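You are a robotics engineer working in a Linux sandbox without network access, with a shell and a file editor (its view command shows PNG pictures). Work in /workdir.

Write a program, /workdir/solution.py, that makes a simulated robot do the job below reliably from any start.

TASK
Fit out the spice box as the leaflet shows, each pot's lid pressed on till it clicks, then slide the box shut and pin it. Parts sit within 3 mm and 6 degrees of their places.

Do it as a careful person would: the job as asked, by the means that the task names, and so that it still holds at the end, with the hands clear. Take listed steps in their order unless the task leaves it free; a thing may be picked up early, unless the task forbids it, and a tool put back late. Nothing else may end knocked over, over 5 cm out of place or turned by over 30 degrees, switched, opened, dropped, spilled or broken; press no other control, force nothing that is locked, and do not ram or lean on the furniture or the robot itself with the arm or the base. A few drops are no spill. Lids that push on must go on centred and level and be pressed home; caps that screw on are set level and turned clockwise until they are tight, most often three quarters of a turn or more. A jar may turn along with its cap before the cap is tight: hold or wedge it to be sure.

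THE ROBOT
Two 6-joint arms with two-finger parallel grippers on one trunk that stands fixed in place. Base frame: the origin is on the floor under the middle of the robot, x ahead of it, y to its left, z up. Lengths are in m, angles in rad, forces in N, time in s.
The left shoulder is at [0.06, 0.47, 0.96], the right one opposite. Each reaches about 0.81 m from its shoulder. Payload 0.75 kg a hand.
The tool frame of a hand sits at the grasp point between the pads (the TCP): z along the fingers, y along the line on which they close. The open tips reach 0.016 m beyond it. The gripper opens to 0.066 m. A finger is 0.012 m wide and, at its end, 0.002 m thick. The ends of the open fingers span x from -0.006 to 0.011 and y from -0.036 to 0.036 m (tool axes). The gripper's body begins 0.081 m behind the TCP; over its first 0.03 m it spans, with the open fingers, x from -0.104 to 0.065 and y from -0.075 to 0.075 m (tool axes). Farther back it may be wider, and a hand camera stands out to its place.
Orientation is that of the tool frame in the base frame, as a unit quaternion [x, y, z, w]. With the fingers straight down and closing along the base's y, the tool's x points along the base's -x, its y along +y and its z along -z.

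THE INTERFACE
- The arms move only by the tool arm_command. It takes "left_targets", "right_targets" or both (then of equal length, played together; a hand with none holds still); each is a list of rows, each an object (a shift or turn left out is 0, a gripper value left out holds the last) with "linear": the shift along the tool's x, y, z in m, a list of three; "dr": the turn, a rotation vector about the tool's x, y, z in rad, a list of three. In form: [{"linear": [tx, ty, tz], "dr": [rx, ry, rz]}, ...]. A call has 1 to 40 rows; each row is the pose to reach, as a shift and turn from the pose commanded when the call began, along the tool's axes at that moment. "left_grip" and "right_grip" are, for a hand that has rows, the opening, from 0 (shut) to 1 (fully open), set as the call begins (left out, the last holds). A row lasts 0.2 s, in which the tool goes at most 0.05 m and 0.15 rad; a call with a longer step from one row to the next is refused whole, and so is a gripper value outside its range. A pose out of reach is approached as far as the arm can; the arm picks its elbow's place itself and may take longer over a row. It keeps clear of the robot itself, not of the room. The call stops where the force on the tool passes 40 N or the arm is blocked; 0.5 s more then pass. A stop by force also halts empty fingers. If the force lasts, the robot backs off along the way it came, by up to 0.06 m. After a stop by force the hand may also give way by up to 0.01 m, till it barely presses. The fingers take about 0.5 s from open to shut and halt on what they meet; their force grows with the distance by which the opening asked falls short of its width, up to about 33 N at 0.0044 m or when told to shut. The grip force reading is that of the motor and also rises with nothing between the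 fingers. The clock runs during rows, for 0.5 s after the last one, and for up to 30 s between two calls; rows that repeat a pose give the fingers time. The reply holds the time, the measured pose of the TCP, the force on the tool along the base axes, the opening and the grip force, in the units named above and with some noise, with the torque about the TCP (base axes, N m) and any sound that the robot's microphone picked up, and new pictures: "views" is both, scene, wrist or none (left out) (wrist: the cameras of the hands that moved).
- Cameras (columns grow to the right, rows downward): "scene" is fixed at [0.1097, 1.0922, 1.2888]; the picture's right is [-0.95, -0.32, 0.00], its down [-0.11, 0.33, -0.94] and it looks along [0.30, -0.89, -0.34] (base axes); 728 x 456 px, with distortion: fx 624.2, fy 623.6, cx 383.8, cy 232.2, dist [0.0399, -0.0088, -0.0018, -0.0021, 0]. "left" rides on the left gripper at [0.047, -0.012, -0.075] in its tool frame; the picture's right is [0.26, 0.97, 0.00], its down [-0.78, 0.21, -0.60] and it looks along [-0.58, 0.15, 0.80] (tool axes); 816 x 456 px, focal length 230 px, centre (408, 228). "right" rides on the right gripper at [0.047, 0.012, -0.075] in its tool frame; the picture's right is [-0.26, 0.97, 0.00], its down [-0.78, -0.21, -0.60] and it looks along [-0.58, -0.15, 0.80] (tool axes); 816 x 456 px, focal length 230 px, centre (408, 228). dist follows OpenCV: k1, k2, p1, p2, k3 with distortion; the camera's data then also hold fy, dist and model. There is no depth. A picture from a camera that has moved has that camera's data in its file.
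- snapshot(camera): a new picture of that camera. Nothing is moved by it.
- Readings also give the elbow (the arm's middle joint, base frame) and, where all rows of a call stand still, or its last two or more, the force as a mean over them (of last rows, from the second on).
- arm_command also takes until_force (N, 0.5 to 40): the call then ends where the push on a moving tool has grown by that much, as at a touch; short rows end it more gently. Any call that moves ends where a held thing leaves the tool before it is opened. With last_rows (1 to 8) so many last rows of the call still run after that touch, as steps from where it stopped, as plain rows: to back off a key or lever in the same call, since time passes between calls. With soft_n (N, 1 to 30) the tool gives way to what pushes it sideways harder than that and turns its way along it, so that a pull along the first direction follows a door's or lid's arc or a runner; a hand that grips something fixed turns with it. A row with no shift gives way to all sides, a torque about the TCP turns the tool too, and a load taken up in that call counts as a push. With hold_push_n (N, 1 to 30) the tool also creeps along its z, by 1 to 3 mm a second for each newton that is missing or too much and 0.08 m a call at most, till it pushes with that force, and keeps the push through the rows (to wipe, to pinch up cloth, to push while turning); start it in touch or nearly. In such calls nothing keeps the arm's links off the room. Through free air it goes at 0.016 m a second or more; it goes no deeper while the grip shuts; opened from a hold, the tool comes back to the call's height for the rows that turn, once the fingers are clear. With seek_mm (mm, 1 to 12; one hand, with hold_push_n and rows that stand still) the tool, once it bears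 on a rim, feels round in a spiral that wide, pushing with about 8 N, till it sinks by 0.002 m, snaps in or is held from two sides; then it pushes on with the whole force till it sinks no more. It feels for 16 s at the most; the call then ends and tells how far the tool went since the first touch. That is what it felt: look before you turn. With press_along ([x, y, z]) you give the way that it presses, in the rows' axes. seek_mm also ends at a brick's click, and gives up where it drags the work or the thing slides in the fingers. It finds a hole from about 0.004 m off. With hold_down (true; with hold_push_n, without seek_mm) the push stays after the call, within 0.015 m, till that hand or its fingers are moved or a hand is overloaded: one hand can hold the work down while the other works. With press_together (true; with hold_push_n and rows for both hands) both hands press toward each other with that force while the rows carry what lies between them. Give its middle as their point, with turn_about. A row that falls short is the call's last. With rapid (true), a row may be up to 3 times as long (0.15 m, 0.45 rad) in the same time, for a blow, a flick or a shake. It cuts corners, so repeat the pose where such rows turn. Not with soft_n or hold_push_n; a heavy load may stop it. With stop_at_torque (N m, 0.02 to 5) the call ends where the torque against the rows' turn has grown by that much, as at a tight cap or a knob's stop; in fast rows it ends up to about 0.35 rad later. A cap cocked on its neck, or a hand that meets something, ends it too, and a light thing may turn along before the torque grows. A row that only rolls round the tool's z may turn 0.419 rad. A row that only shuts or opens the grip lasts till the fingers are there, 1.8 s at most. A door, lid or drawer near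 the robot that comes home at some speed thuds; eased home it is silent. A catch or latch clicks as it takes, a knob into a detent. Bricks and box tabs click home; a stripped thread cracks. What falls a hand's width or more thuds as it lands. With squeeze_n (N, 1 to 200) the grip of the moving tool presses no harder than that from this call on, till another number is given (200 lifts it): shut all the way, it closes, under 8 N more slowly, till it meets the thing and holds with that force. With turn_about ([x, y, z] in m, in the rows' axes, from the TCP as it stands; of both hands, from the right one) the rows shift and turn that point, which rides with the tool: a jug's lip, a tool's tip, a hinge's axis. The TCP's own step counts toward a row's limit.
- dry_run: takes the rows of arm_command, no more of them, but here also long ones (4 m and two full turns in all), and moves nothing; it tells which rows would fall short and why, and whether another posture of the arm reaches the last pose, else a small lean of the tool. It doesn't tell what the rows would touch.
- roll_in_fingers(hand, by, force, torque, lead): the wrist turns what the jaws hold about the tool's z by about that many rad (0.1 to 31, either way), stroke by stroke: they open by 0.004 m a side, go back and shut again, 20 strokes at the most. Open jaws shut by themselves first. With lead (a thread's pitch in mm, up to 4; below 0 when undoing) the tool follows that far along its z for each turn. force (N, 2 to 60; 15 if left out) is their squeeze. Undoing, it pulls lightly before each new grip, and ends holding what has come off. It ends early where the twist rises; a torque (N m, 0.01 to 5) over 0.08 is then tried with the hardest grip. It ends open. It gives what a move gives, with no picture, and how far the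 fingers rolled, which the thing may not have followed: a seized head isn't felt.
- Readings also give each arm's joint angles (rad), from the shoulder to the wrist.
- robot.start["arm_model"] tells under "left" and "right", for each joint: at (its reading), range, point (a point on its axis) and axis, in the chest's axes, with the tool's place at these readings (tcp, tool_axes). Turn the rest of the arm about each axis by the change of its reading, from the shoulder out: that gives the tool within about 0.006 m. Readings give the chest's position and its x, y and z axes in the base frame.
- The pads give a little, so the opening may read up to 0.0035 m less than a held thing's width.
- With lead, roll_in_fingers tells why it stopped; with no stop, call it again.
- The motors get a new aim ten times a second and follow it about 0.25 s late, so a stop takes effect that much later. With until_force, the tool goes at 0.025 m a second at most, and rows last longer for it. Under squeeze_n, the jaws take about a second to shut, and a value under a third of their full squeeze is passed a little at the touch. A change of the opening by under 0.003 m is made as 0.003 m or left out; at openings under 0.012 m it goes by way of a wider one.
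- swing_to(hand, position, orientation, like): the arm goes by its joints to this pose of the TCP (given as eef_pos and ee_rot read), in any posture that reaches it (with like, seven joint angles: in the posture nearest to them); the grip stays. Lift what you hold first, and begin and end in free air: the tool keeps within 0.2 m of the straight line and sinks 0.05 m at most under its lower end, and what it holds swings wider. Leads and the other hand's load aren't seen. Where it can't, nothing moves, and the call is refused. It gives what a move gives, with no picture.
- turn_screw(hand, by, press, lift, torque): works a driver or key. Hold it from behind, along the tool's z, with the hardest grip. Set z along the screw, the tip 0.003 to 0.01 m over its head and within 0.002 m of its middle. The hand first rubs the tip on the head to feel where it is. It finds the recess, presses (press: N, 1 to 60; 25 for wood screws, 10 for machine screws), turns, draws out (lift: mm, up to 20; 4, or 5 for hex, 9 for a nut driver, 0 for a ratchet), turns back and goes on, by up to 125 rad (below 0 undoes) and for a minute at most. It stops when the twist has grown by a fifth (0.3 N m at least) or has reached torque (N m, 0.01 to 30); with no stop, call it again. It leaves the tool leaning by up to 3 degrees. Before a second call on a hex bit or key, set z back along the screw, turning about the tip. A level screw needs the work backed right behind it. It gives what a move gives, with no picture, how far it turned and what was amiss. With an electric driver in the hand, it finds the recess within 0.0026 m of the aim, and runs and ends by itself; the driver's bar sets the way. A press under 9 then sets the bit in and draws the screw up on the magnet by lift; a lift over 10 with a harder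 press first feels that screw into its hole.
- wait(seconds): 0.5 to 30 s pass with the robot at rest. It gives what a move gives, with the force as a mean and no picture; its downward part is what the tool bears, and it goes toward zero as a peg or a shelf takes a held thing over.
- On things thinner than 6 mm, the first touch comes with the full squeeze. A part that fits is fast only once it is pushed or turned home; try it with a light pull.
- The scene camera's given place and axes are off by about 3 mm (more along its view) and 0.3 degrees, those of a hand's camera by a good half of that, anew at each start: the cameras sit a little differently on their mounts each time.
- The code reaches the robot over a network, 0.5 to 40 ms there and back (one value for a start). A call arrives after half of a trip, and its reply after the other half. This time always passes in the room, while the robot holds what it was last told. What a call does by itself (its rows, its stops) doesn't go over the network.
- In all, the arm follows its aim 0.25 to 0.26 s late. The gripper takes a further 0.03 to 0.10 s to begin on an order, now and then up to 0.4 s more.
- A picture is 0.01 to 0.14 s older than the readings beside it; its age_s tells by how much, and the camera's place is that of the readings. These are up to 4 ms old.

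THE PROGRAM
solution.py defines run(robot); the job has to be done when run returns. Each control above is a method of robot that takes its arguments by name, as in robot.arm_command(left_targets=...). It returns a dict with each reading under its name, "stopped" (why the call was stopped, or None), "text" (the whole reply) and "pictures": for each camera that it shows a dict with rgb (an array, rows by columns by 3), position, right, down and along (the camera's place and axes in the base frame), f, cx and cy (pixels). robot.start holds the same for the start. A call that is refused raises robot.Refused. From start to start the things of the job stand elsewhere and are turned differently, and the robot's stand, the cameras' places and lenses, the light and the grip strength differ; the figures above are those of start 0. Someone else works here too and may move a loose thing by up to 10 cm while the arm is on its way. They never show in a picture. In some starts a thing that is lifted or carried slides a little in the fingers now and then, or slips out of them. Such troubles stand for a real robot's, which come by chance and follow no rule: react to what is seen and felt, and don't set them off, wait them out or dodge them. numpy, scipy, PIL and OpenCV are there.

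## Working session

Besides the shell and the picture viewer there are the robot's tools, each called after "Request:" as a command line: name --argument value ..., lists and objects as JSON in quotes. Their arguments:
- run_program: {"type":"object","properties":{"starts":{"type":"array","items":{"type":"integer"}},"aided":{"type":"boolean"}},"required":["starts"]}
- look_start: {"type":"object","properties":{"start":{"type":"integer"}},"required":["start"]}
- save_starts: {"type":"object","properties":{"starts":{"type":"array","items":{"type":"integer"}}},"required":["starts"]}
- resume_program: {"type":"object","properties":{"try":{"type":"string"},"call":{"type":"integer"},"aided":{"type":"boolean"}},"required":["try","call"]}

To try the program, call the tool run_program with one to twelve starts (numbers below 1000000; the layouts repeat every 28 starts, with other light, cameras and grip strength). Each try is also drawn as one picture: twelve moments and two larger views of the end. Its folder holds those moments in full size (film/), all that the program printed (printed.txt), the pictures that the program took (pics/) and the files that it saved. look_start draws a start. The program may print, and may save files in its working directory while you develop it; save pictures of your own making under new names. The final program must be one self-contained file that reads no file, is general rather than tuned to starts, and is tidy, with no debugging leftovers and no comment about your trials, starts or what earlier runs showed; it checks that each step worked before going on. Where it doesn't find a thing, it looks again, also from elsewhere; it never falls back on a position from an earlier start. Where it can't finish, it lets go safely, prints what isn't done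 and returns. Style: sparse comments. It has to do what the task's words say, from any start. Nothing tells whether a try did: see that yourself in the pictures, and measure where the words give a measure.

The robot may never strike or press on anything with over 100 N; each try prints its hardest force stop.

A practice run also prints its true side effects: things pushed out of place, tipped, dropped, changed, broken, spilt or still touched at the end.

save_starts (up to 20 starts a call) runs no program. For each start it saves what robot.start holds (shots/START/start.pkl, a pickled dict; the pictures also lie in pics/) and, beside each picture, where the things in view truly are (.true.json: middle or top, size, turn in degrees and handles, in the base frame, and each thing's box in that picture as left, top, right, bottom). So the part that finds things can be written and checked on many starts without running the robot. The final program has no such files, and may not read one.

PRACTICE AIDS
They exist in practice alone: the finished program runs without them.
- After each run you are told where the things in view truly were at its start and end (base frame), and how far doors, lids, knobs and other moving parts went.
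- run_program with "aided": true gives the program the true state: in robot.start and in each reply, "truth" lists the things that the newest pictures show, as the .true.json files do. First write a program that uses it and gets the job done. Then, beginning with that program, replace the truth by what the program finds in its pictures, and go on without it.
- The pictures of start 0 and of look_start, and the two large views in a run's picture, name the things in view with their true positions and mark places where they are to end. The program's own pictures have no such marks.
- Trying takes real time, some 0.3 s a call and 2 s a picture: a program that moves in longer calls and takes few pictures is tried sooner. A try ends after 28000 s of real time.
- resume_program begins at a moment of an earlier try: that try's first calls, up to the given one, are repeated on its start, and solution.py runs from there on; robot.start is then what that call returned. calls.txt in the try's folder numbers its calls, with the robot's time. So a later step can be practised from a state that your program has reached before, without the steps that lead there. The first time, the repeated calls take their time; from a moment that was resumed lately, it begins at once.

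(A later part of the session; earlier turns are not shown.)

View /workdir/v/a.png

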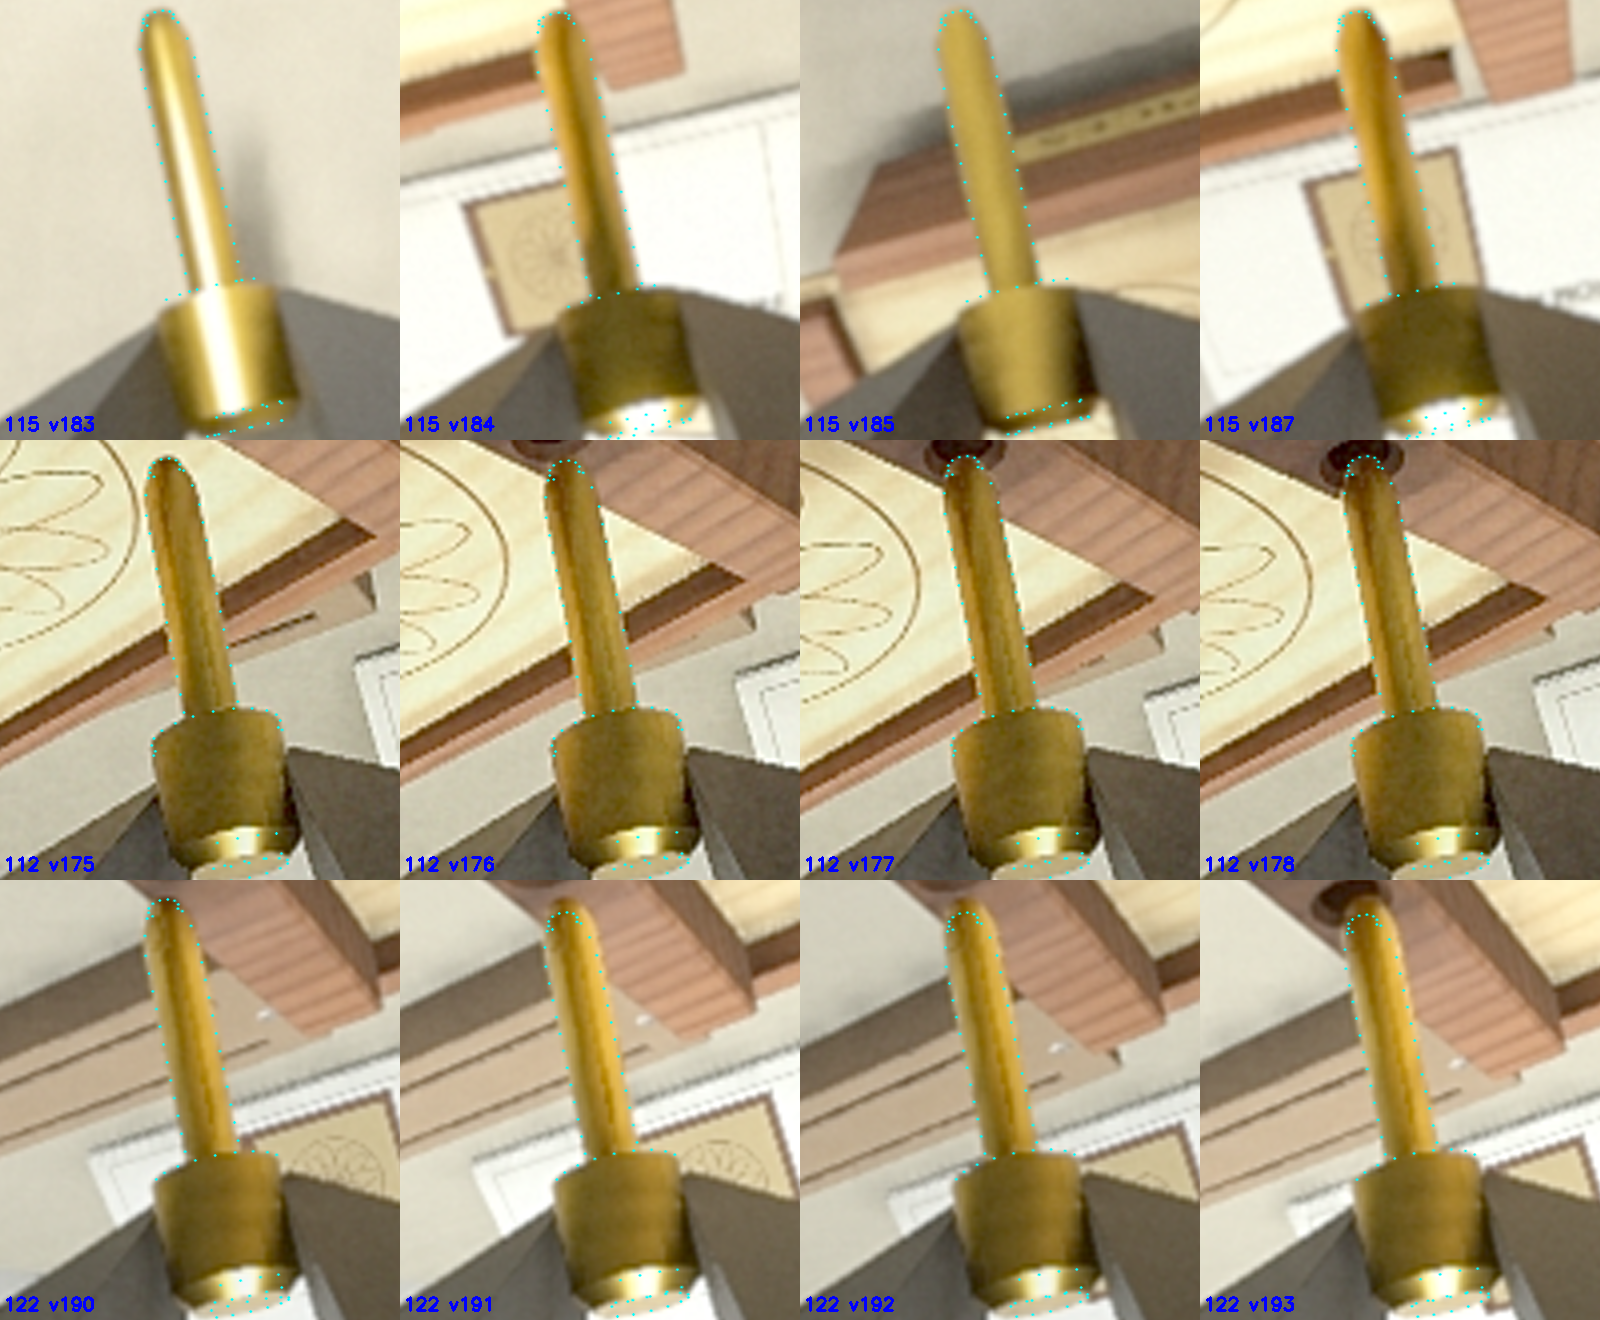

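```bash
cd /workdir; wc -l src/*.py; cat src/00_head.py src/10_shapes.py
```

```text
   72 src/00_head.py
  179 src/10_shapes.py
  181 src/20_vision.py
  230 src/30_arm.py
  363 src/40_world.py
  269 src/50_hands.py
  121 src/55_room.py
  319 src/60_job.py
 1734 total
"""Fit out the spice box: dividers, pots, pot lids, sliding lid and pin."""
from collections import namedtuple
from functools import lru_cache

import cv2
import numpy as np
from scipy.ndimage import gaussian_filter1d
from scipy.spatial.transform import Rotation

MM = 0.001
DEG = np.pi / 180
UP = np.array([0.0, 0.0, 1.0])
RNG = np.random.default_rng(0)


# ---------------------------------------------------------------- geometry

def unit(v):
    v = np.asarray(v, float)
    return v / np.maximum(np.linalg.norm(v, axis=-1, keepdims=True), 1e-12)


def wrap(a):
    return (a + np.pi) % (2 * np.pi) - np.pi


def rot(v):
    return cv2.Rodrigues(np.array(v, float))[0]


def rotvec(R):
    return Rotation.from_matrix(R[:3, :3]).as_rotvec()


def frame(p=(0, 0, 0), R=None):
    T = np.eye(4)
    T[:3, 3] = p
    if R is not None:
        T[:3, :3] = R
    return T


def upright(x, y, z, yaw=0.0):
    return frame((x, y, z), rot((0, 0, yaw)))


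def inv(T):
    return frame(-T[:3, :3].T @ T[:3, 3], T[:3, :3].T)


def apply(T, P):
    return np.asarray(P, float) @ T[:3, :3].T + T[:3, 3]


def nudge(d):
    return frame(d[:3], rot(d[3:]))


def twist(T):
    return np.r_[T[:3, 3], rotvec(T)]


def yaw_of(T):
    return np.arctan2(T[1, 0], T[0, 0])


def shifted(T, d):
    return frame(T[:3, 3] + d, T[:3, :3])


def heading(a):
    return np.array([np.cos(a), np.sin(a), 0.0])
# ---------------------------------------------------------------- shapes

NEAR, BOTH, FAR = 1, 0, -1


class Shape:
    """A part in its own frame, given in mm.

    lines are edges (a, b); rings are circular edges (radius, z, the side that shows, x); faint ones need not show.
    drums are solids about z (radius, z, radius, z); blocks are solids (low corner, high corner).
    skin maps a colour to points that have it.
    """

    def __init__(self, lines=(), rings=(), faint=(), drums=(), blocks=(), skin=None, step=3.5):
        self.drums = np.array(drums, float).reshape(-1, 4) * MM
        self.blocks = np.array(blocks, float).reshape(-1, 2, 3) * MM
        self.skin = {colour: np.array(points, float) * MM for colour, points in (skin or {}).items()}
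        self.step = step * MM
        parts = [self.along(np.array(a) * MM, np.array(b) * MM) for a, b in lines]
        for k, (radius, z, side, *x) in enumerate([*rings, *faint]):
            a = np.linspace(0, 2 * np.pi, max(12, int(2 * np.pi * radius / step)), endpoint=False)
            out = np.c_[np.cos(a), np.sin(a), 0 * a]
            parts.append(((radius * out + (sum(x), 0, z)) * MM, np.cross(UP, out), side * out, np.full(len(a), k < len(rings))))
        self.points, self.tangents, self.facing, self.sure = (np.concatenate(column) for column in zip(*parts))
        self.low, self.high = self.points.min(0), self.points.max(0)
        self.middle = (self.low + self.high) / 2
        self.radius = np.hypot(*self.points[:, :2].T).max()

    def along(self, a, b):
        n = max(1, int(np.linalg.norm(b - a) / self.step))
        return a + np.outer((np.arange(n) + 0.5) / n, b - a), np.tile(unit(b - a), (n, 1)), np.zeros((n, 3)), np.ones(n, bool)

    def edges(self, eye):
        """The edge points that face `eye`, the outline of the drums included; their tangents; which are sure to show."""
        parts = [(self.points, self.tangents, self.facing, self.sure)]
        far, towards = np.hypot(*eye[:2]), np.arctan2(eye[1], eye[0])
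        for r0, z0, r1, z1 in self.drums:
            r = r0 + (r1 - r0) * (eye[2] - z0) / (z1 - z0)
            if abs(r) < 0.9 * far:
                for side in (-1, 1):
                    out = heading(towards + side * np.arccos(r / far))
                    parts.append(self.along(r0 * out + z0 * UP, r1 * out + z1 * UP))
        P, T, facing, sure = (np.concatenate(column) for column in zip(*parts))
        keep = ((facing * (eye - P)).sum(1) >= 0) & ~self.hides(P, eye)
        return P[keep], T[keep], sure[keep]

    def hides(self, P, eye, shrink=0.4 * MM):
        """Which points the solids hide from `eye`."""
        d = eye - P
        d[np.abs(d) < 1e-9] = 1e-9
        hidden = np.zeros(len(P), bool)
        for low, high in self.blocks:
            a, b = (low + shrink - P) / d, (high - shrink - P) / d
            hidden |= np.maximum(np.minimum(a, b).max(1), 0) < np.minimum(np.maximum(a, b).min(1), 1)
        for r0, z0, r1, z1 in self.drums:
            square = (d[:, :2] ** 2).sum(1)
            mid = -(P[:, :2] * d[:, :2]).sum(1) / square
            half = np.sqrt(np.maximum(mid ** 2 - ((P[:, :2] ** 2).sum(1) - (min(r0, r1) - shrink) ** 2) / square, 0))
            a, b = (z0 + shrink - P[:, 2]) / d[:, 2], (z1 - shrink - P[:, 2]) / d[:, 2]
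            hidden |= np.maximum(np.maximum(np.minimum(a, b), mid - half), 0) < np.minimum(np.maximum(a, b), mid + half)
        return hidden

    def distance(self, P, sideways=1.0):
        """How near the points come to the solids, up to 3 cm; distance sideways is scaled by `sideways`."""
        P = P[(np.abs(P - self.middle) < self.high - self.middle + 0.03).all(1)]
        gaps = [(np.abs(P - (low + high) / 2) - (high - low) / 2) * (sideways, sideways, 1) for low, high in self.blocks]
        gaps += [np.c_[(np.hypot(P[:, 0], P[:, 1]) - max(r0, r1)) * sideways, np.abs(P[:, 2] - (z0 + z1) / 2) - (z1 - z0) / 2]
                 for r0, z0, r1, z1 in self.drums]
        return min((np.linalg.norm(np.maximum(g, 0), axis=1) + np.minimum(g.max(1), 0)).min(initial=0.03) for g in gaps)


def mirrored(lines, *axes):
    lines = np.array(lines, float)
    for axis in axes:
        lines = np.vstack([lines, lines * np.where(np.arange(3) == axis, -1, 1)])
    return list(lines)


def outline(*corners):
    return list(zip(corners[:-1], corners[1:]))


def spots(xs, ys, z):
    return [(x, y, z) for x in xs for y in ys]


def circlet(radius, z, n=8):
    return [radius * heading(2 * np.pi * k / n) + z * UP for k in range(n)]


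def box_shape():
    a, b, top, sill, floor = 73.6, 71.0, 68.7, 55.8, 6.3
    lines = mirrored(outline((-64.5, 62, top), (a, 62, top), (a, b, top), (-a, b, top), (-a, b, 0), (a, b, 0), (a, b, top))
                     + [((-64.5, 62, floor), (59.4, 62, floor)), ((-a, 0, top), (-a, b, top)),
                        ((-64.5, 0, top), (-64.5, 62, top)), ((a, 0, sill), (a, 62, sill)),
                        ((59.4, 0, sill), (59.4, 62, sill))]
                     + [((x, 0, z), (x, y, z)) for x, y, z in ((a, b, 0), (-a, b, 0), (-64.5, 62, floor), (59.4, 62, floor))], 1)
    blocks = [((-a, -b, 0), (a, b, floor)), ((-a, -b, 0), (a, -62, top)), ((-a, 62, 0), (a, b, top)),
              ((-a, -b, 0), (-64.5, b, top)), ((59.4, -b, 0), (a, b, sill))]
    skin = spots((-69,), (-60, -20, 20, 60), top) + spots((-30, 0, 30, 60), (-66.5, 66.5), top) + spots((66,), (-40, 40), sill)
    return Shape(lines, [(4.0, sill, BOTH, 66.5)], blocks=blocks, skin={"walnut": skin})


def cover_shape():
    a, b, plate, top = 71.0, 65.5, 5.0, 17.5
    lines = mirrored([((-65, b, 3.6), (a, b, 3.6)), ((-65, b, 0), (a, b, 0)), ((a, 0, 0), (a, b, 0)),
                      ((-a, 0, 3), (-a, 59, 3)), ((a, 61.3, plate), (a, 61.3, top))]
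                     + outline((a, 0, top), (a, 61.3, top), (57, 61.3, top), (57, 0, top))
                     + outline((57, 61.3, top), (57, 61.3, plate), (57, 0, plate)) + [((57, 61.3, plate), (a, 61.3, plate))], 1)
    blocks = [((-68, -b, 0), (a, b, 3.6)), ((-66, -64, 0), (a, 64, plate)), ((57, -61.3, 0), (a, 61.3, top))]
    return Shape(lines, [(43.1, plate, BOTH, -5.2), (4.0, top, BOTH, 64)], blocks=blocks,
                 skin={"walnut": spots((64,), (-50, -32, -15, 15, 32, 50), top),
                       "maple": spots((-58, 40), (-52, 52), plate) + spots((-5,), (-54, 54), plate)})


def divider_edges(slot_up):
    profile = [(0, 19), (2.2, 19), (2.2, 35), (3.8, 38), (59.5, 38), (61.5, 35.8), (61.5, 2.2), (59.5, 0), (0, 0)]
    profile = [(x, 2, z if slot_up else 38 - z) for x, z in profile]
    return mirrored(outline(*profile) + [((x, 0, z), (x, y, z)) for x, y, z in profile[2:-1]], 0, 1)


def divider_shape(slot_up):
    blocks = [((-59.5, -2, 0), (-3.8, 2, 38)), ((3.8, -2, 0), (59.5, 2, 38)), ((-61.5, -2, 2.2), (-2.2, 2, 35.8)),
              ((2.2, -2, 2.2), (61.5, 2, 35.8)), ((-9, -2, 0 if slot_up else 19), (9, 2, 19 if slot_up else 38))]
    return Shape(divider_edges(slot_up), blocks=blocks, skin={"maple": spots((-45, -30, -15, 15, 30, 45), (0,), 38)}, step=1.9)


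def rack_shape(loaded):
    lines = [line for z in (0, 17) for line in outline((-35, -110, z), (35, -110, z), (35, 80, z), (-35, 80, z), (-35, -110, z))]
    lines += [((x, y, 0), (x, y, 17)) for x in (-35, 35) for y in (-110, 80)]
    blocks = [((-35, -110, 0), (35, 80, 17))]
    for x in (-20, 20) if loaded else ():
        lines += [line[:, [1, 0, 2]] + (x, 0, 6) for line in divider_edges(x < 0) if np.linalg.norm(line[1] - line[0]) > 10]
        blocks.append(((x - 2, -61.5, 6), (x + 2, 61.5, 44)))
    return Shape(lines, blocks=blocks,
                 skin={"oak": spots((-18, 18), (-100, -82), 17) + spots((-10, 10), (74,), 17) + spots((-31,), (-40, 0, 40), 17)})


def pot_shape(colour):
    return Shape(rings=[(24.2, 32, BOTH), (20.8, 31.8, NEAR), (20.8, 31, FAR), (25, 2, BOTH)], faint=[(25, 21, NEAR), (25, 22.3, NEAR)],
                 drums=[(25, 0, 25, 31)], skin={colour: circlet(25, 10, 16), "rim": circlet(22.8, 32)}, step=2.5)


def lid_shape(colour):
    return Shape(rings=[(25, 6, BOTH), (25, 9.5, FAR)], faint=[(23.5, 11, NEAR), (7, 11, NEAR), (7, 20.5, BOTH), (5.5, 22, BOTH)],
                 drums=[(25, 6, 25, 9.5), (7, 11, 7, 20.5)], skin={colour: circlet(19, 11) + circlet(12, 11, 4) + [(0, 0, 22)]}, step=2.5)


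def pin_shape():
    return Shape(rings=[(7, 43, BOTH), (7, 30, BOTH), (1.7, 0, BOTH)], faint=[(5, 45, BOTH)],
                 drums=[(1.7, 0, 2.95, 3.8), (2.95, 3.8, 2.95, 30), (7, 30, 7, 43)],
                 skin={"brass": circlet(4.5, 33) + circlet(4.5, 40) + circlet(1.5, 12, 4) + circlet(1.5, 22, 4)}, step=2.0)


# The finger at +y, measured from its pad, and the places of the hand cameras, in the tool frame.
FINGER_EDGES = np.array([[(-2.1, 0.15, 15.03), (-26.51, 6.83, -53.3)], [(7.68, 2.23, 16.3), (18.65, 24.85, -37.11)],
                         [(-16.44, 7.12, -55.75), (17, 7.57, -55.83)], [(10.62, 5.79, -44.04), (19.48, 7.26, -53.47)],
                         [(-0.98, -0.02, 15.64), (7.99, 0.15, 16.01)], [(2.01, 2.04, -3.69), (10.25, 6.06, -44.08)],
                         [(1.04, 2.16, -3.05), (-17.99, 7.32, -56.34)]])
FINGER_CORNERS = np.array([(-2, 0, 16), (8, 0, 16), (8, 2.3, 16), (-2, 2.3, 16), (18.7, 25, -37), (-27, 7, -54),
                           (19, 5, -40), (25, 27, -47), (27, 7, -52), (29, 29, -57), (20, 30, -68), (-25, 30, -68), (-25, 7, -68)])
MOUNTS = {"left": nudge(np.array([0.047, -0.0126, -0.076, -0.5440, -0.4184, 1.2638])),
          "right": nudge(np.array([0.047, 0.0126, -0.076, -0.4478, -0.5823, 1.7594]))}


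def fingers(points, gap):
    """Points of one finger (mm), placed on both fingers at this opening."""
    return [(points + (0, gap / MM / 2, 0)) * (1, side, 1) for side in (-1, 1)]


@lru_cache(64)
def hand_points(gap):
    """Points on the fingers and on the hand's body, in the tool frame."""
    finger = np.array([(x, y, 16 - up) for up in np.arange(0, 85, 4.0) ** 1.5 / 9.2
                       for x in np.linspace(max(-2 - 0.36 * up, -27), min(8 + 0.21 * up + 0.4 * max(up - 53, 0), 29), 4)
                       for y in (0.097 * up, min(2.3 + 0.425 * up, 30))])
    body = spots(np.linspace(-104, 65, 12), np.linspace(-75, 75, 11), -77)
    body += [p for z in (-110, -150, -200) for p in spots((-112, 70), np.linspace(-80, 80, 6), z) + spots((-60, -20, 20), (-80, 80), z)]
    return np.vstack([*fingers(finger, gap), body]) * MM
```

```bash
cd /workdir; cat src/20_vision.py src/30_arm.py
```

```text
# ---------------------------------------------------------------- pictures

FOCAL = 229.7
CENTRE = np.array([407.5, 227.5])
TABLE = 0.74

# Colours against the table's: mean and spread of log(red / green), log(blue / green) and log(brightness).
COLOURS = {"red": ((0.92, -0.03, 0.0), (0.22, 0.1, 0.45)), "yellow": ((0.14, -1.0, 0.1), (0.1, 0.25, 0.35)),
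           "green": ((-0.65, -0.4, -0.35), (0.2, 0.13, 0.45)), "blue": ((-0.28, 0.56, -0.25), (0.18, 0.16, 0.5)),
           "walnut": ((0.39, -0.22, -0.2), (0.06, 0.08, 0.4)), "maple": ((0.01, -0.13, 0.24), (0.07, 0.12, 0.18)),
           "oak": ((0.16, -0.13, -0.24), (0.04, 0.05, 0.25)), "rim": ((0.03, -0.13, 0.15), (0.07, 0.09, 0.25)),
           "brass": ((0.14, -0.75, -0.1), (0.09, 0.23, 0.4))}


def project(P):
    return FOCAL * P[..., :2] / np.maximum(P[..., 2:], 0.003) + CENTRE


def lookup(image, u):
    x, y = np.clip(np.rint(u), 0, [image.shape[1] - 1, image.shape[0] - 1]).astype(int).reshape(-1, 2).T
    return image[y, x].reshape(u.shape[:-1] + image.shape[2:])


def image_motion(R, C, T):
    """For camera points C on edges along T: the edges' normals, and how far a shift moves the points along them."""
    normal = unit(np.c_[T[:, 2] * C[:, 1] - T[:, 1] * C[:, 2], T[:, 0] * C[:, 2] - T[:, 2] * C[:, 0]])
    z = np.maximum(C[:, 2:], 0.003)
    return normal, np.c_[normal, -(normal * C[:, :2]).sum(1, keepdims=True) / z] * FOCAL / z @ R


class Match:
    """A shape's pose in the camera frame, with the information behind it and how well its edges were met."""

    def __init__(self, X, info=None, pull=None, quality=0.0, seen=0.0):
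        self.X, self.info, self.pull, self.quality, self.seen = X, info, pull, quality, seen


class View:
    """One picture of a hand camera."""

    def __init__(self, arm, rgb):
        self.arm, self.q, self.rgb = arm, arm.q, rgb
        self.image = np.sqrt(rgb.astype(np.float32) * 255)
        self.free = np.zeros(rgb.shape[:2], np.uint8)
        self.free[4:-4, 4:-4] = 1
        for corners in fingers(FINGER_CORNERS, arm.gap):
            hull = cv2.convexHull(np.rint(project(apply(inv(arm.mount), corners * MM))).astype(np.int32))
            cv2.fillConvexPoly(self.free, hull, 0)
            cv2.polylines(self.free, [hull], True, 0, 7)
        self.cache = {}

    @property
    def camera(self):
        return self.arm.fk(self.q + self.arm.offset) @ self.arm.mount

    def shows(self, C):
        return (C[..., 2] > 0.01) & (lookup(self.free, project(C)) > 0)

    def colour(self, name):
        """How much each pixel looks like this colour, from 0 to 1."""
        if "tone" not in self.cache:
            rgb = cv2.GaussianBlur(self.rgb.astype(np.float32), (0, 0), 0.8) + 5
            tone = np.log(np.dstack([rgb[..., 0] / rgb[..., 1], rgb[..., 2] / rgb[..., 1], rgb.max(2)]))
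            C = apply(inv(self.camera), spots(np.arange(0.34, 0.7, 0.006), np.arange(-0.52, 0.46, 0.01), TABLE))
            table = lookup(tone, project(C[self.shows(C)])).reshape(-1, 3)
            table = table[(np.abs(table[:, :2] - (0.06, -0.22)) < (0.2, 0.26)).all(1)]
            if len(table) > 150:
                self.arm.table_tone = np.median(table, 0)
            self.cache["tone"] = tone - self.arm.table_tone.astype(np.float32)
        if name not in self.cache:
            mean, spread = np.float32(COLOURS[name])
            self.cache[name] = 1 / (1 + ((((self.cache["tone"] - mean) / spread) ** 2).sum(2) / 7) ** 3)
        return self.cache[name]

    def contrast(self):
        """For eight directions, how near each pixel is to an edge across that direction."""
        if "contrast" not in self.cache:
            gx, gy = (cv2.Sobel(cv2.GaussianBlur(self.image, (0, 0), 0.7), -1, k, 1 - k) / 8 for k in (1, 0))
            xx, xy, yy = (gx * gx).sum(2), (gx * gy).sum(2), (gy * gy).sum(2)
            maps = []
            for c, s, _ in map(heading, np.arange(8) * np.pi / 8):
                across = np.float32(c * c) * xx + np.float32(2 * c * s) * xy + np.float32(s * s) * yy
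                strong = (across / (xx + yy + 30)) ** 3
                maps.append(cv2.GaussianBlur(cv2.dilate(strong, np.ones((3, 3))), (0, 0), 1.2))
            self.cache["contrast"] = np.dstack(maps)
        return self.cache["contrast"]

    def visible(self, X, P, solids, shrink=0.4 * MM):
        """Which points P of the frame X are in plain view; solids are (shape, pose in the camera frame)."""
        C = apply(X, P)
        ok = self.shows(C)
        for shape, Y in solids:
            if ok.any():
                back = inv(Y)
                ok[ok] = ~shape.hides(apply(back, C[ok]), back[:3, 3], shrink)
        return ok

    def likeness(self, shape, X, others=()):
        """How well the picture has the shape's colours at this pose: the worst colour counts."""
        scores = []
        for colour, P in shape.skin.items():
            ok = self.visible(X, P, [*others, (shape, X)][:len(others) + (colour != "brass")])
            if ok.sum() < 2 and not scores:
                return 0.0
            if ok.sum() >= 2:
                scores.append(lookup(self.colour(colour), project(apply(X, P[ok]))).mean())
        return min(scores)

    def peaks(self, u, normal, reach):
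        """The four strongest edges within `reach` pixels along each normal: their offsets and weights."""
        s = np.arange(-reach - 3, reach + 3.01, 0.5)
        profile = 0
        for k in range(-2, 3):
            at = np.float32((u + k * normal[:, ::-1] * (-1, 1))[:, None] + s[:, None] * normal[:, None])
            profile = profile + cv2.remap(self.image, at[..., 0], at[..., 1], cv2.INTER_LINEAR, None, cv2.BORDER_REPLICATE)
        g = np.linalg.norm(gaussian_filter1d(profile, 1.2, axis=1, order=1), axis=2) * 0.4
        tops = np.where((g[:, 1:-1] > g[:, :-2]) & (g[:, 1:-1] >= g[:, 2:]) & (np.abs(s[1:-1]) <= reach), g[:, 1:-1], 0)
        k, row = np.argsort(-tops, 1)[:, :4], np.arange(len(u))[:, None]
        a, b, c, strength = g[row, k], g[row, k + 1], g[row, k + 2], tops[row, k]
        offsets = s[k + 1] + np.clip(0.25 * (a - c) / np.minimum(a - 2 * b + c, -1e-9), -0.5, 0.5)
        return offsets, strength ** 2 / (strength ** 2 + 16) * np.sqrt(strength / (strength.max(1, keepdims=True) + 1e-6))

    def fit(self, shape, guess, prior, others=()):
        """Fit a shape to the picture's edges; `prior` is the covariance of the guess, in the shape's frame."""
        X, stiff, reach = guess, np.linalg.inv(prior + 1e-9 * np.eye(6)), None
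        for _ in range(6):
            P, T, sure = shape.edges(inv(X)[:3, 3])
            ok = self.visible(X, P, others)
            if (ok & sure).sum() < 8:
                return Match(guess)
            P, T, C = P[ok], T[ok] @ X[:3, :3].T, apply(X, P[ok])
            normal, J = image_motion(X[:3, :3], C, T)
            J = np.c_[J, np.cross(P, J)]
            spacing = np.linalg.norm(project(C + shape.step * T) - project(C), axis=1)
            share = np.minimum(spacing / 5, 1)
            last = reach == 3
            reach = int(np.clip(reach / 3 if reach else 2.7 * np.sqrt(np.percentile((J @ prior * J).sum(1), 85)) + 2, 3, 30))
            offsets, weights = self.peaks(project(C), normal, reach)
            d, w, met = consensus(J, offsets, weights, share, stiff, twist(inv(guess) @ X), reach)
            X = X @ nudge(d)
            if last:
                break
        A = J.T * w * share / 0.5 ** 2
        return Match(X, A @ J, A @ (met - J @ d), np.average(w, weights=spacing * sure[ok]), ok[sure].mean())


def consensus(J, offsets, weights, share, stiff, gone, reach):
    """The pose step that most edge points agree on, with each point's weight and offset."""
    width = max(0.7, reach / 10)
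    steps = np.zeros((1, 6))
    if reach > 3:
        chance = (weights ** 3 * share[:, None]).ravel() + 1e-9
        pick = RNG.choice(len(chance), (900, 7), p=chance / chance.sum())
        A = J[pick // 4] * (np.arange(7) < RNG.integers(3, 8, (900, 1)))[..., None]
        b = (A * offsets.ravel()[pick][..., None]).sum(1) - stiff @ gone
        steps = np.vstack([steps, np.linalg.solve(A.transpose(0, 2, 1) @ A + stiff, b[..., None])[..., 0]])
    for k in range(7):
        some = slice(None, None, 1 + len(J) // 120 if k == 0 else 1)
        votes = weights[some] * np.exp(-0.5 * (((steps @ J[some].T)[..., None] - offsets[some]) / width) ** 2)
        score = (votes.max(2) * share[some]).sum(1) * some.step - 0.5 * ((steps + gone) @ stiff * (steps + gone)).sum(1)
        best = np.argsort(-score)[:12]
        w, met = votes[best].max(2), offsets[some][np.arange(votes.shape[1]), votes[best].argmax(2)]
        if k < 6:
            A = J[some].T * (w * share[some] * some.step / width ** 2)[:, None]
            steps = np.linalg.solve(A @ J[some] + stiff, A @ met[..., None] - (stiff @ gone)[:, None])[..., 0]
    return steps[best[0]], w[0], met[0]


def calibrate_camera(arm, shots):
    """Find the camera's place on the hand from the fingers' edges in pictures (rgb, opening)."""
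    prior = np.diag(np.array([1.5 * MM] * 3 + [0.0018] * 3) ** 2)
    nominal = inv(MOUNTS[arm.name])
    info, pull = np.linalg.inv(prior), np.zeros(6)
    ends = FINGER_EDGES + 0.07 * (FINGER_EDGES[:, ::-1] - FINGER_EDGES)
    for rgb, gap in shots:
        view = View(arm, rgb)
        view.free[4:-4, 4:-4] = 1
        match = view.fit(Shape(np.vstack(fingers(ends, gap)), step=2), nominal, prior)
        info += match.info
        pull += match.info @ twist(inv(nominal) @ match.X) + match.pull
    arm.mount = inv(nominal @ nudge(np.linalg.solve(info, pull)))
# ---------------------------------------------------------------- arms

DOWN = np.diag([-1.0, 1.0, -1.0])
FLANGE = np.array([[0.0, 0.0, 1.0], [0.0, 1.0, 0.0], [-1.0, 0.0, 0.0]])
MAX_GAP = 0.066
STIFFNESS = np.array([43.0, 265.0, 227.0, 10.4, 37.0, 10.4])
FRICTION = np.array([0.005, 0.0115, 0.008, 0.002, 0.0015, 0.005])
HEAVY = np.array([False, True, True, False, False, False])


class Trouble(Exception):
    """A step did not work out as planned."""


def pointing(yaw, lean=0.0):
    """Fingers down, leaning towards the heading `yaw`, with the camera behind them."""
    return rot((0, 0, yaw)) @ rot((0, -lean, 0)) @ DOWN


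class Arm:
    """One arm. Joint vectors are waist, shoulder, elbow, roll, pitch, spin."""

    def __init__(self, robot, name):
        self.robot, self.name = robot, name
        start = robot.start
        model = start["arm_model"][name]
        points = np.array(model["point"])
        upper = points[3] - points[1]
        self.shoulder = np.array(start["chest position"]) + points[1]
        self.upper = np.linalg.norm(upper)
        self.fore = np.linalg.norm(points[5] - points[3])
        self.hand = np.linalg.norm(model["tcp"] - points[5])
        self.crook = np.arctan2(np.hypot(*upper[:2]), upper[2]) - model["at"][1]
        self.low, self.high = np.array(model["range"])[[0, 1, 3, 4, 5, 6]].T + [[0.1], [-0.1]]
        self.high[1], self.low[2], self.low[4] = self.high[1] + 0.05, self.crook + 0.3, 0.3
        self.offset = np.zeros(6)
        self.mount = MOUNTS[name]
        self.table_tone = np.array([0.06, -0.22, 5.1])
        self.held = self.hold = self.taken = self.origin = None
        self.heard = 0
        self.read(start)
        self.sent = self.q - self.sag(self.q)
        self.synced = False

    def links(self, q):
        out = heading(q[0])
        slope = q[1] + q[2] - np.pi / 2
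        elbow = self.shoulder + self.upper * (np.sin(q[1] + self.crook) * out + np.cos(q[1] + self.crook) * UP)
        wrist = elbow + self.fore * (np.cos(slope) * out - np.sin(slope) * UP)
        return elbow, wrist, rot((0, 0, q[0])) @ rot((0, slope, 0))

    def fk(self, q):
        _, wrist, R = self.links(q)
        R = R @ rot((q[3], 0, 0)) @ rot((0, q[4], 0)) @ rot((q[5], 0, 0)) @ FLANGE
        return frame(wrist + self.hand * R[:, 2], R)

    def ik(self, T):
        """Joint vectors for one pose or an array of poses."""
        w = T[..., :3, 3] - self.hand * T[..., :3, 2] - self.shoulder
        a, b = self.upper, self.fore
        bend = np.arccos(np.clip(((w * w).sum(-1) - a * a - b * b) / (2 * a * b), -1, 1))
        waist = np.arctan2(w[..., 1], w[..., 0])
        lift = np.arctan2(np.hypot(w[..., 0], w[..., 1]), w[..., 2]) - np.arctan2(b * np.sin(bend), a + b * np.cos(bend))
        x, y, z = np.moveaxis(T[..., :3, :3] @ FLANGE.T, (-2, -1), (0, 1))
        x, y = np.cos(waist) * x + np.sin(waist) * y, np.cos(waist) * y - np.sin(waist) * x
        x, z = np.sin(lift + bend) * x + np.cos(lift + bend) * z, np.sin(lift + bend) * z - np.cos(lift + bend) * x
        return np.stack([waist, lift - self.crook, bend + self.crook, np.arctan2(y[0], -z[0]),
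                         np.arccos(np.clip(x[0], -1, 1)), np.arctan2(x[1], x[2])], -1)

    def jacobian(self, q):
        elbow, wrist, R = self.links(q)
        T = self.fk(q)
        axes = np.array([UP, R[:, 1], R[:, 1], R[:, 0], R @ rot((q[3], 0, 0))[:, 1], T[:3, 2]])
        pivots = np.array([self.shoulder, self.shoulder, elbow, wrist, wrist, wrist])
        return np.vstack([np.cross(axes, T[:3, 3] - pivots).T, axes.T])

    def room(self, T):
        """How far the joints stay from their limits at this pose (rad); below 0 is out of reach."""
        q = self.ik(T)
        return np.minimum(np.minimum(q, q - self.offset) - self.low, self.high - np.maximum(q, q - self.offset)).min(-1)

    def strain(self, T):
        """A cost for working at this pose and coming to it from above; infinite out of reach."""
        room = np.minimum(self.room(T), self.room(T + np.outer(np.r_[UP, 0], (0, 0, 0, 0.07))))
        q = self.ik(T)
        cost = 3 * np.maximum(0.4 - room, 0) + 30 * np.maximum(-room, 0) + 0.05 * np.abs(q[..., 5]) + 0.1 * np.abs(q[..., 3])
        return np.where(room > -0.035, cost, np.inf)

    def sag(self, q):
        elbow, wrist, _ = self.links(q)
        out = heading(q[0])
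        return np.array([0, 0.041 * (wrist - self.shoulder) @ out, 0.033 * (wrist - elbow) @ out, 0, 0, 0])

    def read(self, reply):
        name = self.name
        self.q = self.ik(frame(reply[name + "_eef_pos"], Rotation.from_quat(reply[name + "_ee_rot"]).as_matrix()))
        self.gap = reply[name + "_finger_gap"]
        self.reply = reply

    def call(self, control, **arguments):
        try:
            self.read(getattr(self.robot, control)(**arguments))
        except self.robot.Refused as refusal:
            self.synced = False
            raise Trouble(f"the {self.name} arm refused a move: {refusal}") from None
        self.heard += sum(self.reply["text"].count(sound) for sound in ("click", "snap"))

    @property
    def emptied(self):
        return self.held is not None and self.gap < 0.3 * self.hold.width

    @property
    def pose(self):
        return self.fk(self.q + self.offset)

    def sync(self):
        """Give the arm an absolute command, so that the commanded pose is known again."""
        aim = self.q - self.sag(self.q)
        T = self.fk(aim)
        self.call("swing_to", hand=self.name, position=T[:3, 3].tolist(), like=list(self.reply[self.name + "_joint angles"]),
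                  orientation=Rotation.from_matrix(T[:3, :3]).as_quat().tolist())
        self.sent, self.synced = aim, True

    def send(self, aims, gap=None, **options):
        """Command a list of joint vectors, one a row."""
        if not self.synced:
            self.sync()
        if gap is not None:
            options[self.name + "_grip"] = float(np.clip(gap / MAX_GAP, 0, 1))
        for first in range(0, len(aims), 40):
            base = inv(self.fk(self.sent))
            steps = [twist(base @ self.fk(q)) for q in aims[first:first + 40]]
            rows = [{"linear": d[:3].tolist(), "dr": d[3:].tolist()} for d in steps]
            self.call("arm_command", **{self.name + "_targets": rows}, **options)
            self.sent = aims[first:first + 40][-1]
            if self.reply["stopped"] or "out of reach" in self.reply["text"]:
                self.sent, self.synced = self.q - self.sag(self.q), False
                raise Trouble(f"the {self.name} arm was stopped: {self.reply['stopped'] or 'out of reach'}")
            if self.emptied:
                raise Trouble(f"the {self.held.name} slipped out")

    def grip(self, gap, rows=4, **options):
        self.send([self.sent] * rows, gap, **options)

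    def look(self, gap=None):
        self.send([self.sent] * (1 if gap is None else 5), gap, views="wrist")
        return View(self, self.reply["pictures"][self.name]["rgb"])

    def route(self, A, B, step=0.03):
        """Joint vectors from pose A to pose B, turning about the vertical; None where there is no way."""
        turn = wrap(np.arctan2(B[1, 1], B[0, 1]) - np.arctan2(A[1, 1], A[0, 1]))
        wrists = [T[:3, 3] - self.hand * T[:3, 2] for T in (A, B)]
        for turn in (turn, turn - np.copysign(2 * np.pi, turn)):
            tip = rotvec(A[:3, :3].T @ rot((0, 0, -turn)) @ B[:3, :3])
            length = np.linalg.norm(wrists[1] - wrists[0]) + self.hand * np.linalg.norm(tip)
            length += abs(turn) * self.hand * max(np.hypot(*A[:2, 2]), np.hypot(*B[:2, 2]))
            n = int(np.ceil(1.45 * max(length / step, (abs(turn) + np.linalg.norm(tip)) / 0.115))) + 1
            path = [self.ik(A)]
            for t in np.arange(1, n + 1) / n:
                t = t * t * (3 - 2 * t)
                R = rot((0, 0, t * turn)) @ A[:3, :3] @ rot(t * tip)
                p = (1 - t) * wrists[0] + t * wrists[1] + self.hand * R[:, 2]
                p[2] = (1 - t) * A[2, 3] + t * B[2, 3]
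                q = self.ik(frame(p, R))
                over = np.maximum(self.low - 0.07 - q + self.offset, q - self.offset - self.high - 0.07)
                if np.abs(q - path[-1]).max() > 0.4 or over.max() > 0 or q[2] < self.crook + 0.1:
                    break
                path.append(q)
            else:
                return path[1:]
        return None

    def follow(self, path, gap=None):
        """Run along true joint vectors, leading each joint by its sag and its friction."""
        lead = self.sent - self.q + self.sag(self.q)
        aims, last = [], self.q
        for q in path:
            q = q - self.offset
            moving = np.abs(q - last) > 0.003
            lead = np.where(moving, np.sign(q - last) * FRICTION, np.clip(lead, -FRICTION, FRICTION))
            last = np.where(moving, q, last)
            aims.append(q - self.sag(q) + lead)
        self.send(self.paced(aims), gap)

    def paced(self, aims):
        out, last = [], self.sent
        for q in aims:
            d = twist(inv(self.fk(last)) @ self.fk(q))
            n = int(1 + max(np.linalg.norm(d[:3]) / 0.045, np.linalg.norm(d[3:]) / 0.14))
            out += [last + (q - last) * k / n for k in range(1, n + 1)]
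            last = q
        return out

    def move(self, T, gap=None, step=0.01):
        path = self.route(self.pose, T, step)
        if path is None:
            raise Trouble(f"no way for the {self.name} arm")
        self.follow(path, gap)

    def error(self, T):
        now = self.pose
        return np.r_[T[:3, 3] - now[:3, 3], rotvec(T[:3, :3] @ now[:3, :3].T)]

    def trim(self, T, side=0.7 * MM, height=1.5 * MM, turn=0.8 * DEG, point=(0, 0, 0)):
        """Work the hand on to a nearby pose against the joints' friction, measured at a point of the tool frame."""
        scale = np.array([side, side, height, 1.5 * turn, 1.5 * turn, turn])
        weigh = np.eye(6)
        weigh[:3, 3:] = np.cross(np.eye(3), T[:3, :3] @ point).T
        weigh, effort = weigh / scale[:, None], 0
        for _ in range(4):
            e = weigh @ self.error(T)
            effort = effort + self.error(T)[:3]
            if np.abs(e).max() < 1 or np.linalg.norm(effort) > 0.015:
                break
            J = weigh @ self.jacobian(self.q + self.offset)
            step = np.zeros(6)
            step[~HEAVY] = np.linalg.lstsq(J[:, ~HEAVY], e, rcond=None)[0]
            if np.abs(e - J @ step).max() > 0.85:
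                step = np.linalg.solve(J, e)
            lead = self.sent - self.q + self.sag(self.q)
            slack = np.maximum(0.85 * FRICTION - np.sign(step) * lead, 0)
            step = np.where(np.abs(step) > np.where(HEAVY, 0.0015, 0.0007), step + np.sign(step) * slack, 0)
            self.send(self.paced([self.sent + step * 0.7, self.sent + step]))

    def push(self, T, force, rows=4):
        """Lean on something with a force (base axes), as if the hand stood at the pose T."""
        q = self.ik(T)
        give = self.jacobian(q)[:3].T @ force / STIFFNESS
        aim = q - self.offset - self.sag(q) + give + np.clip(3 * give, -FRICTION, FRICTION)
        self.send(self.paced([self.sent + (aim - self.sent) * k / rows for k in range(1, rows + 1)]))
```

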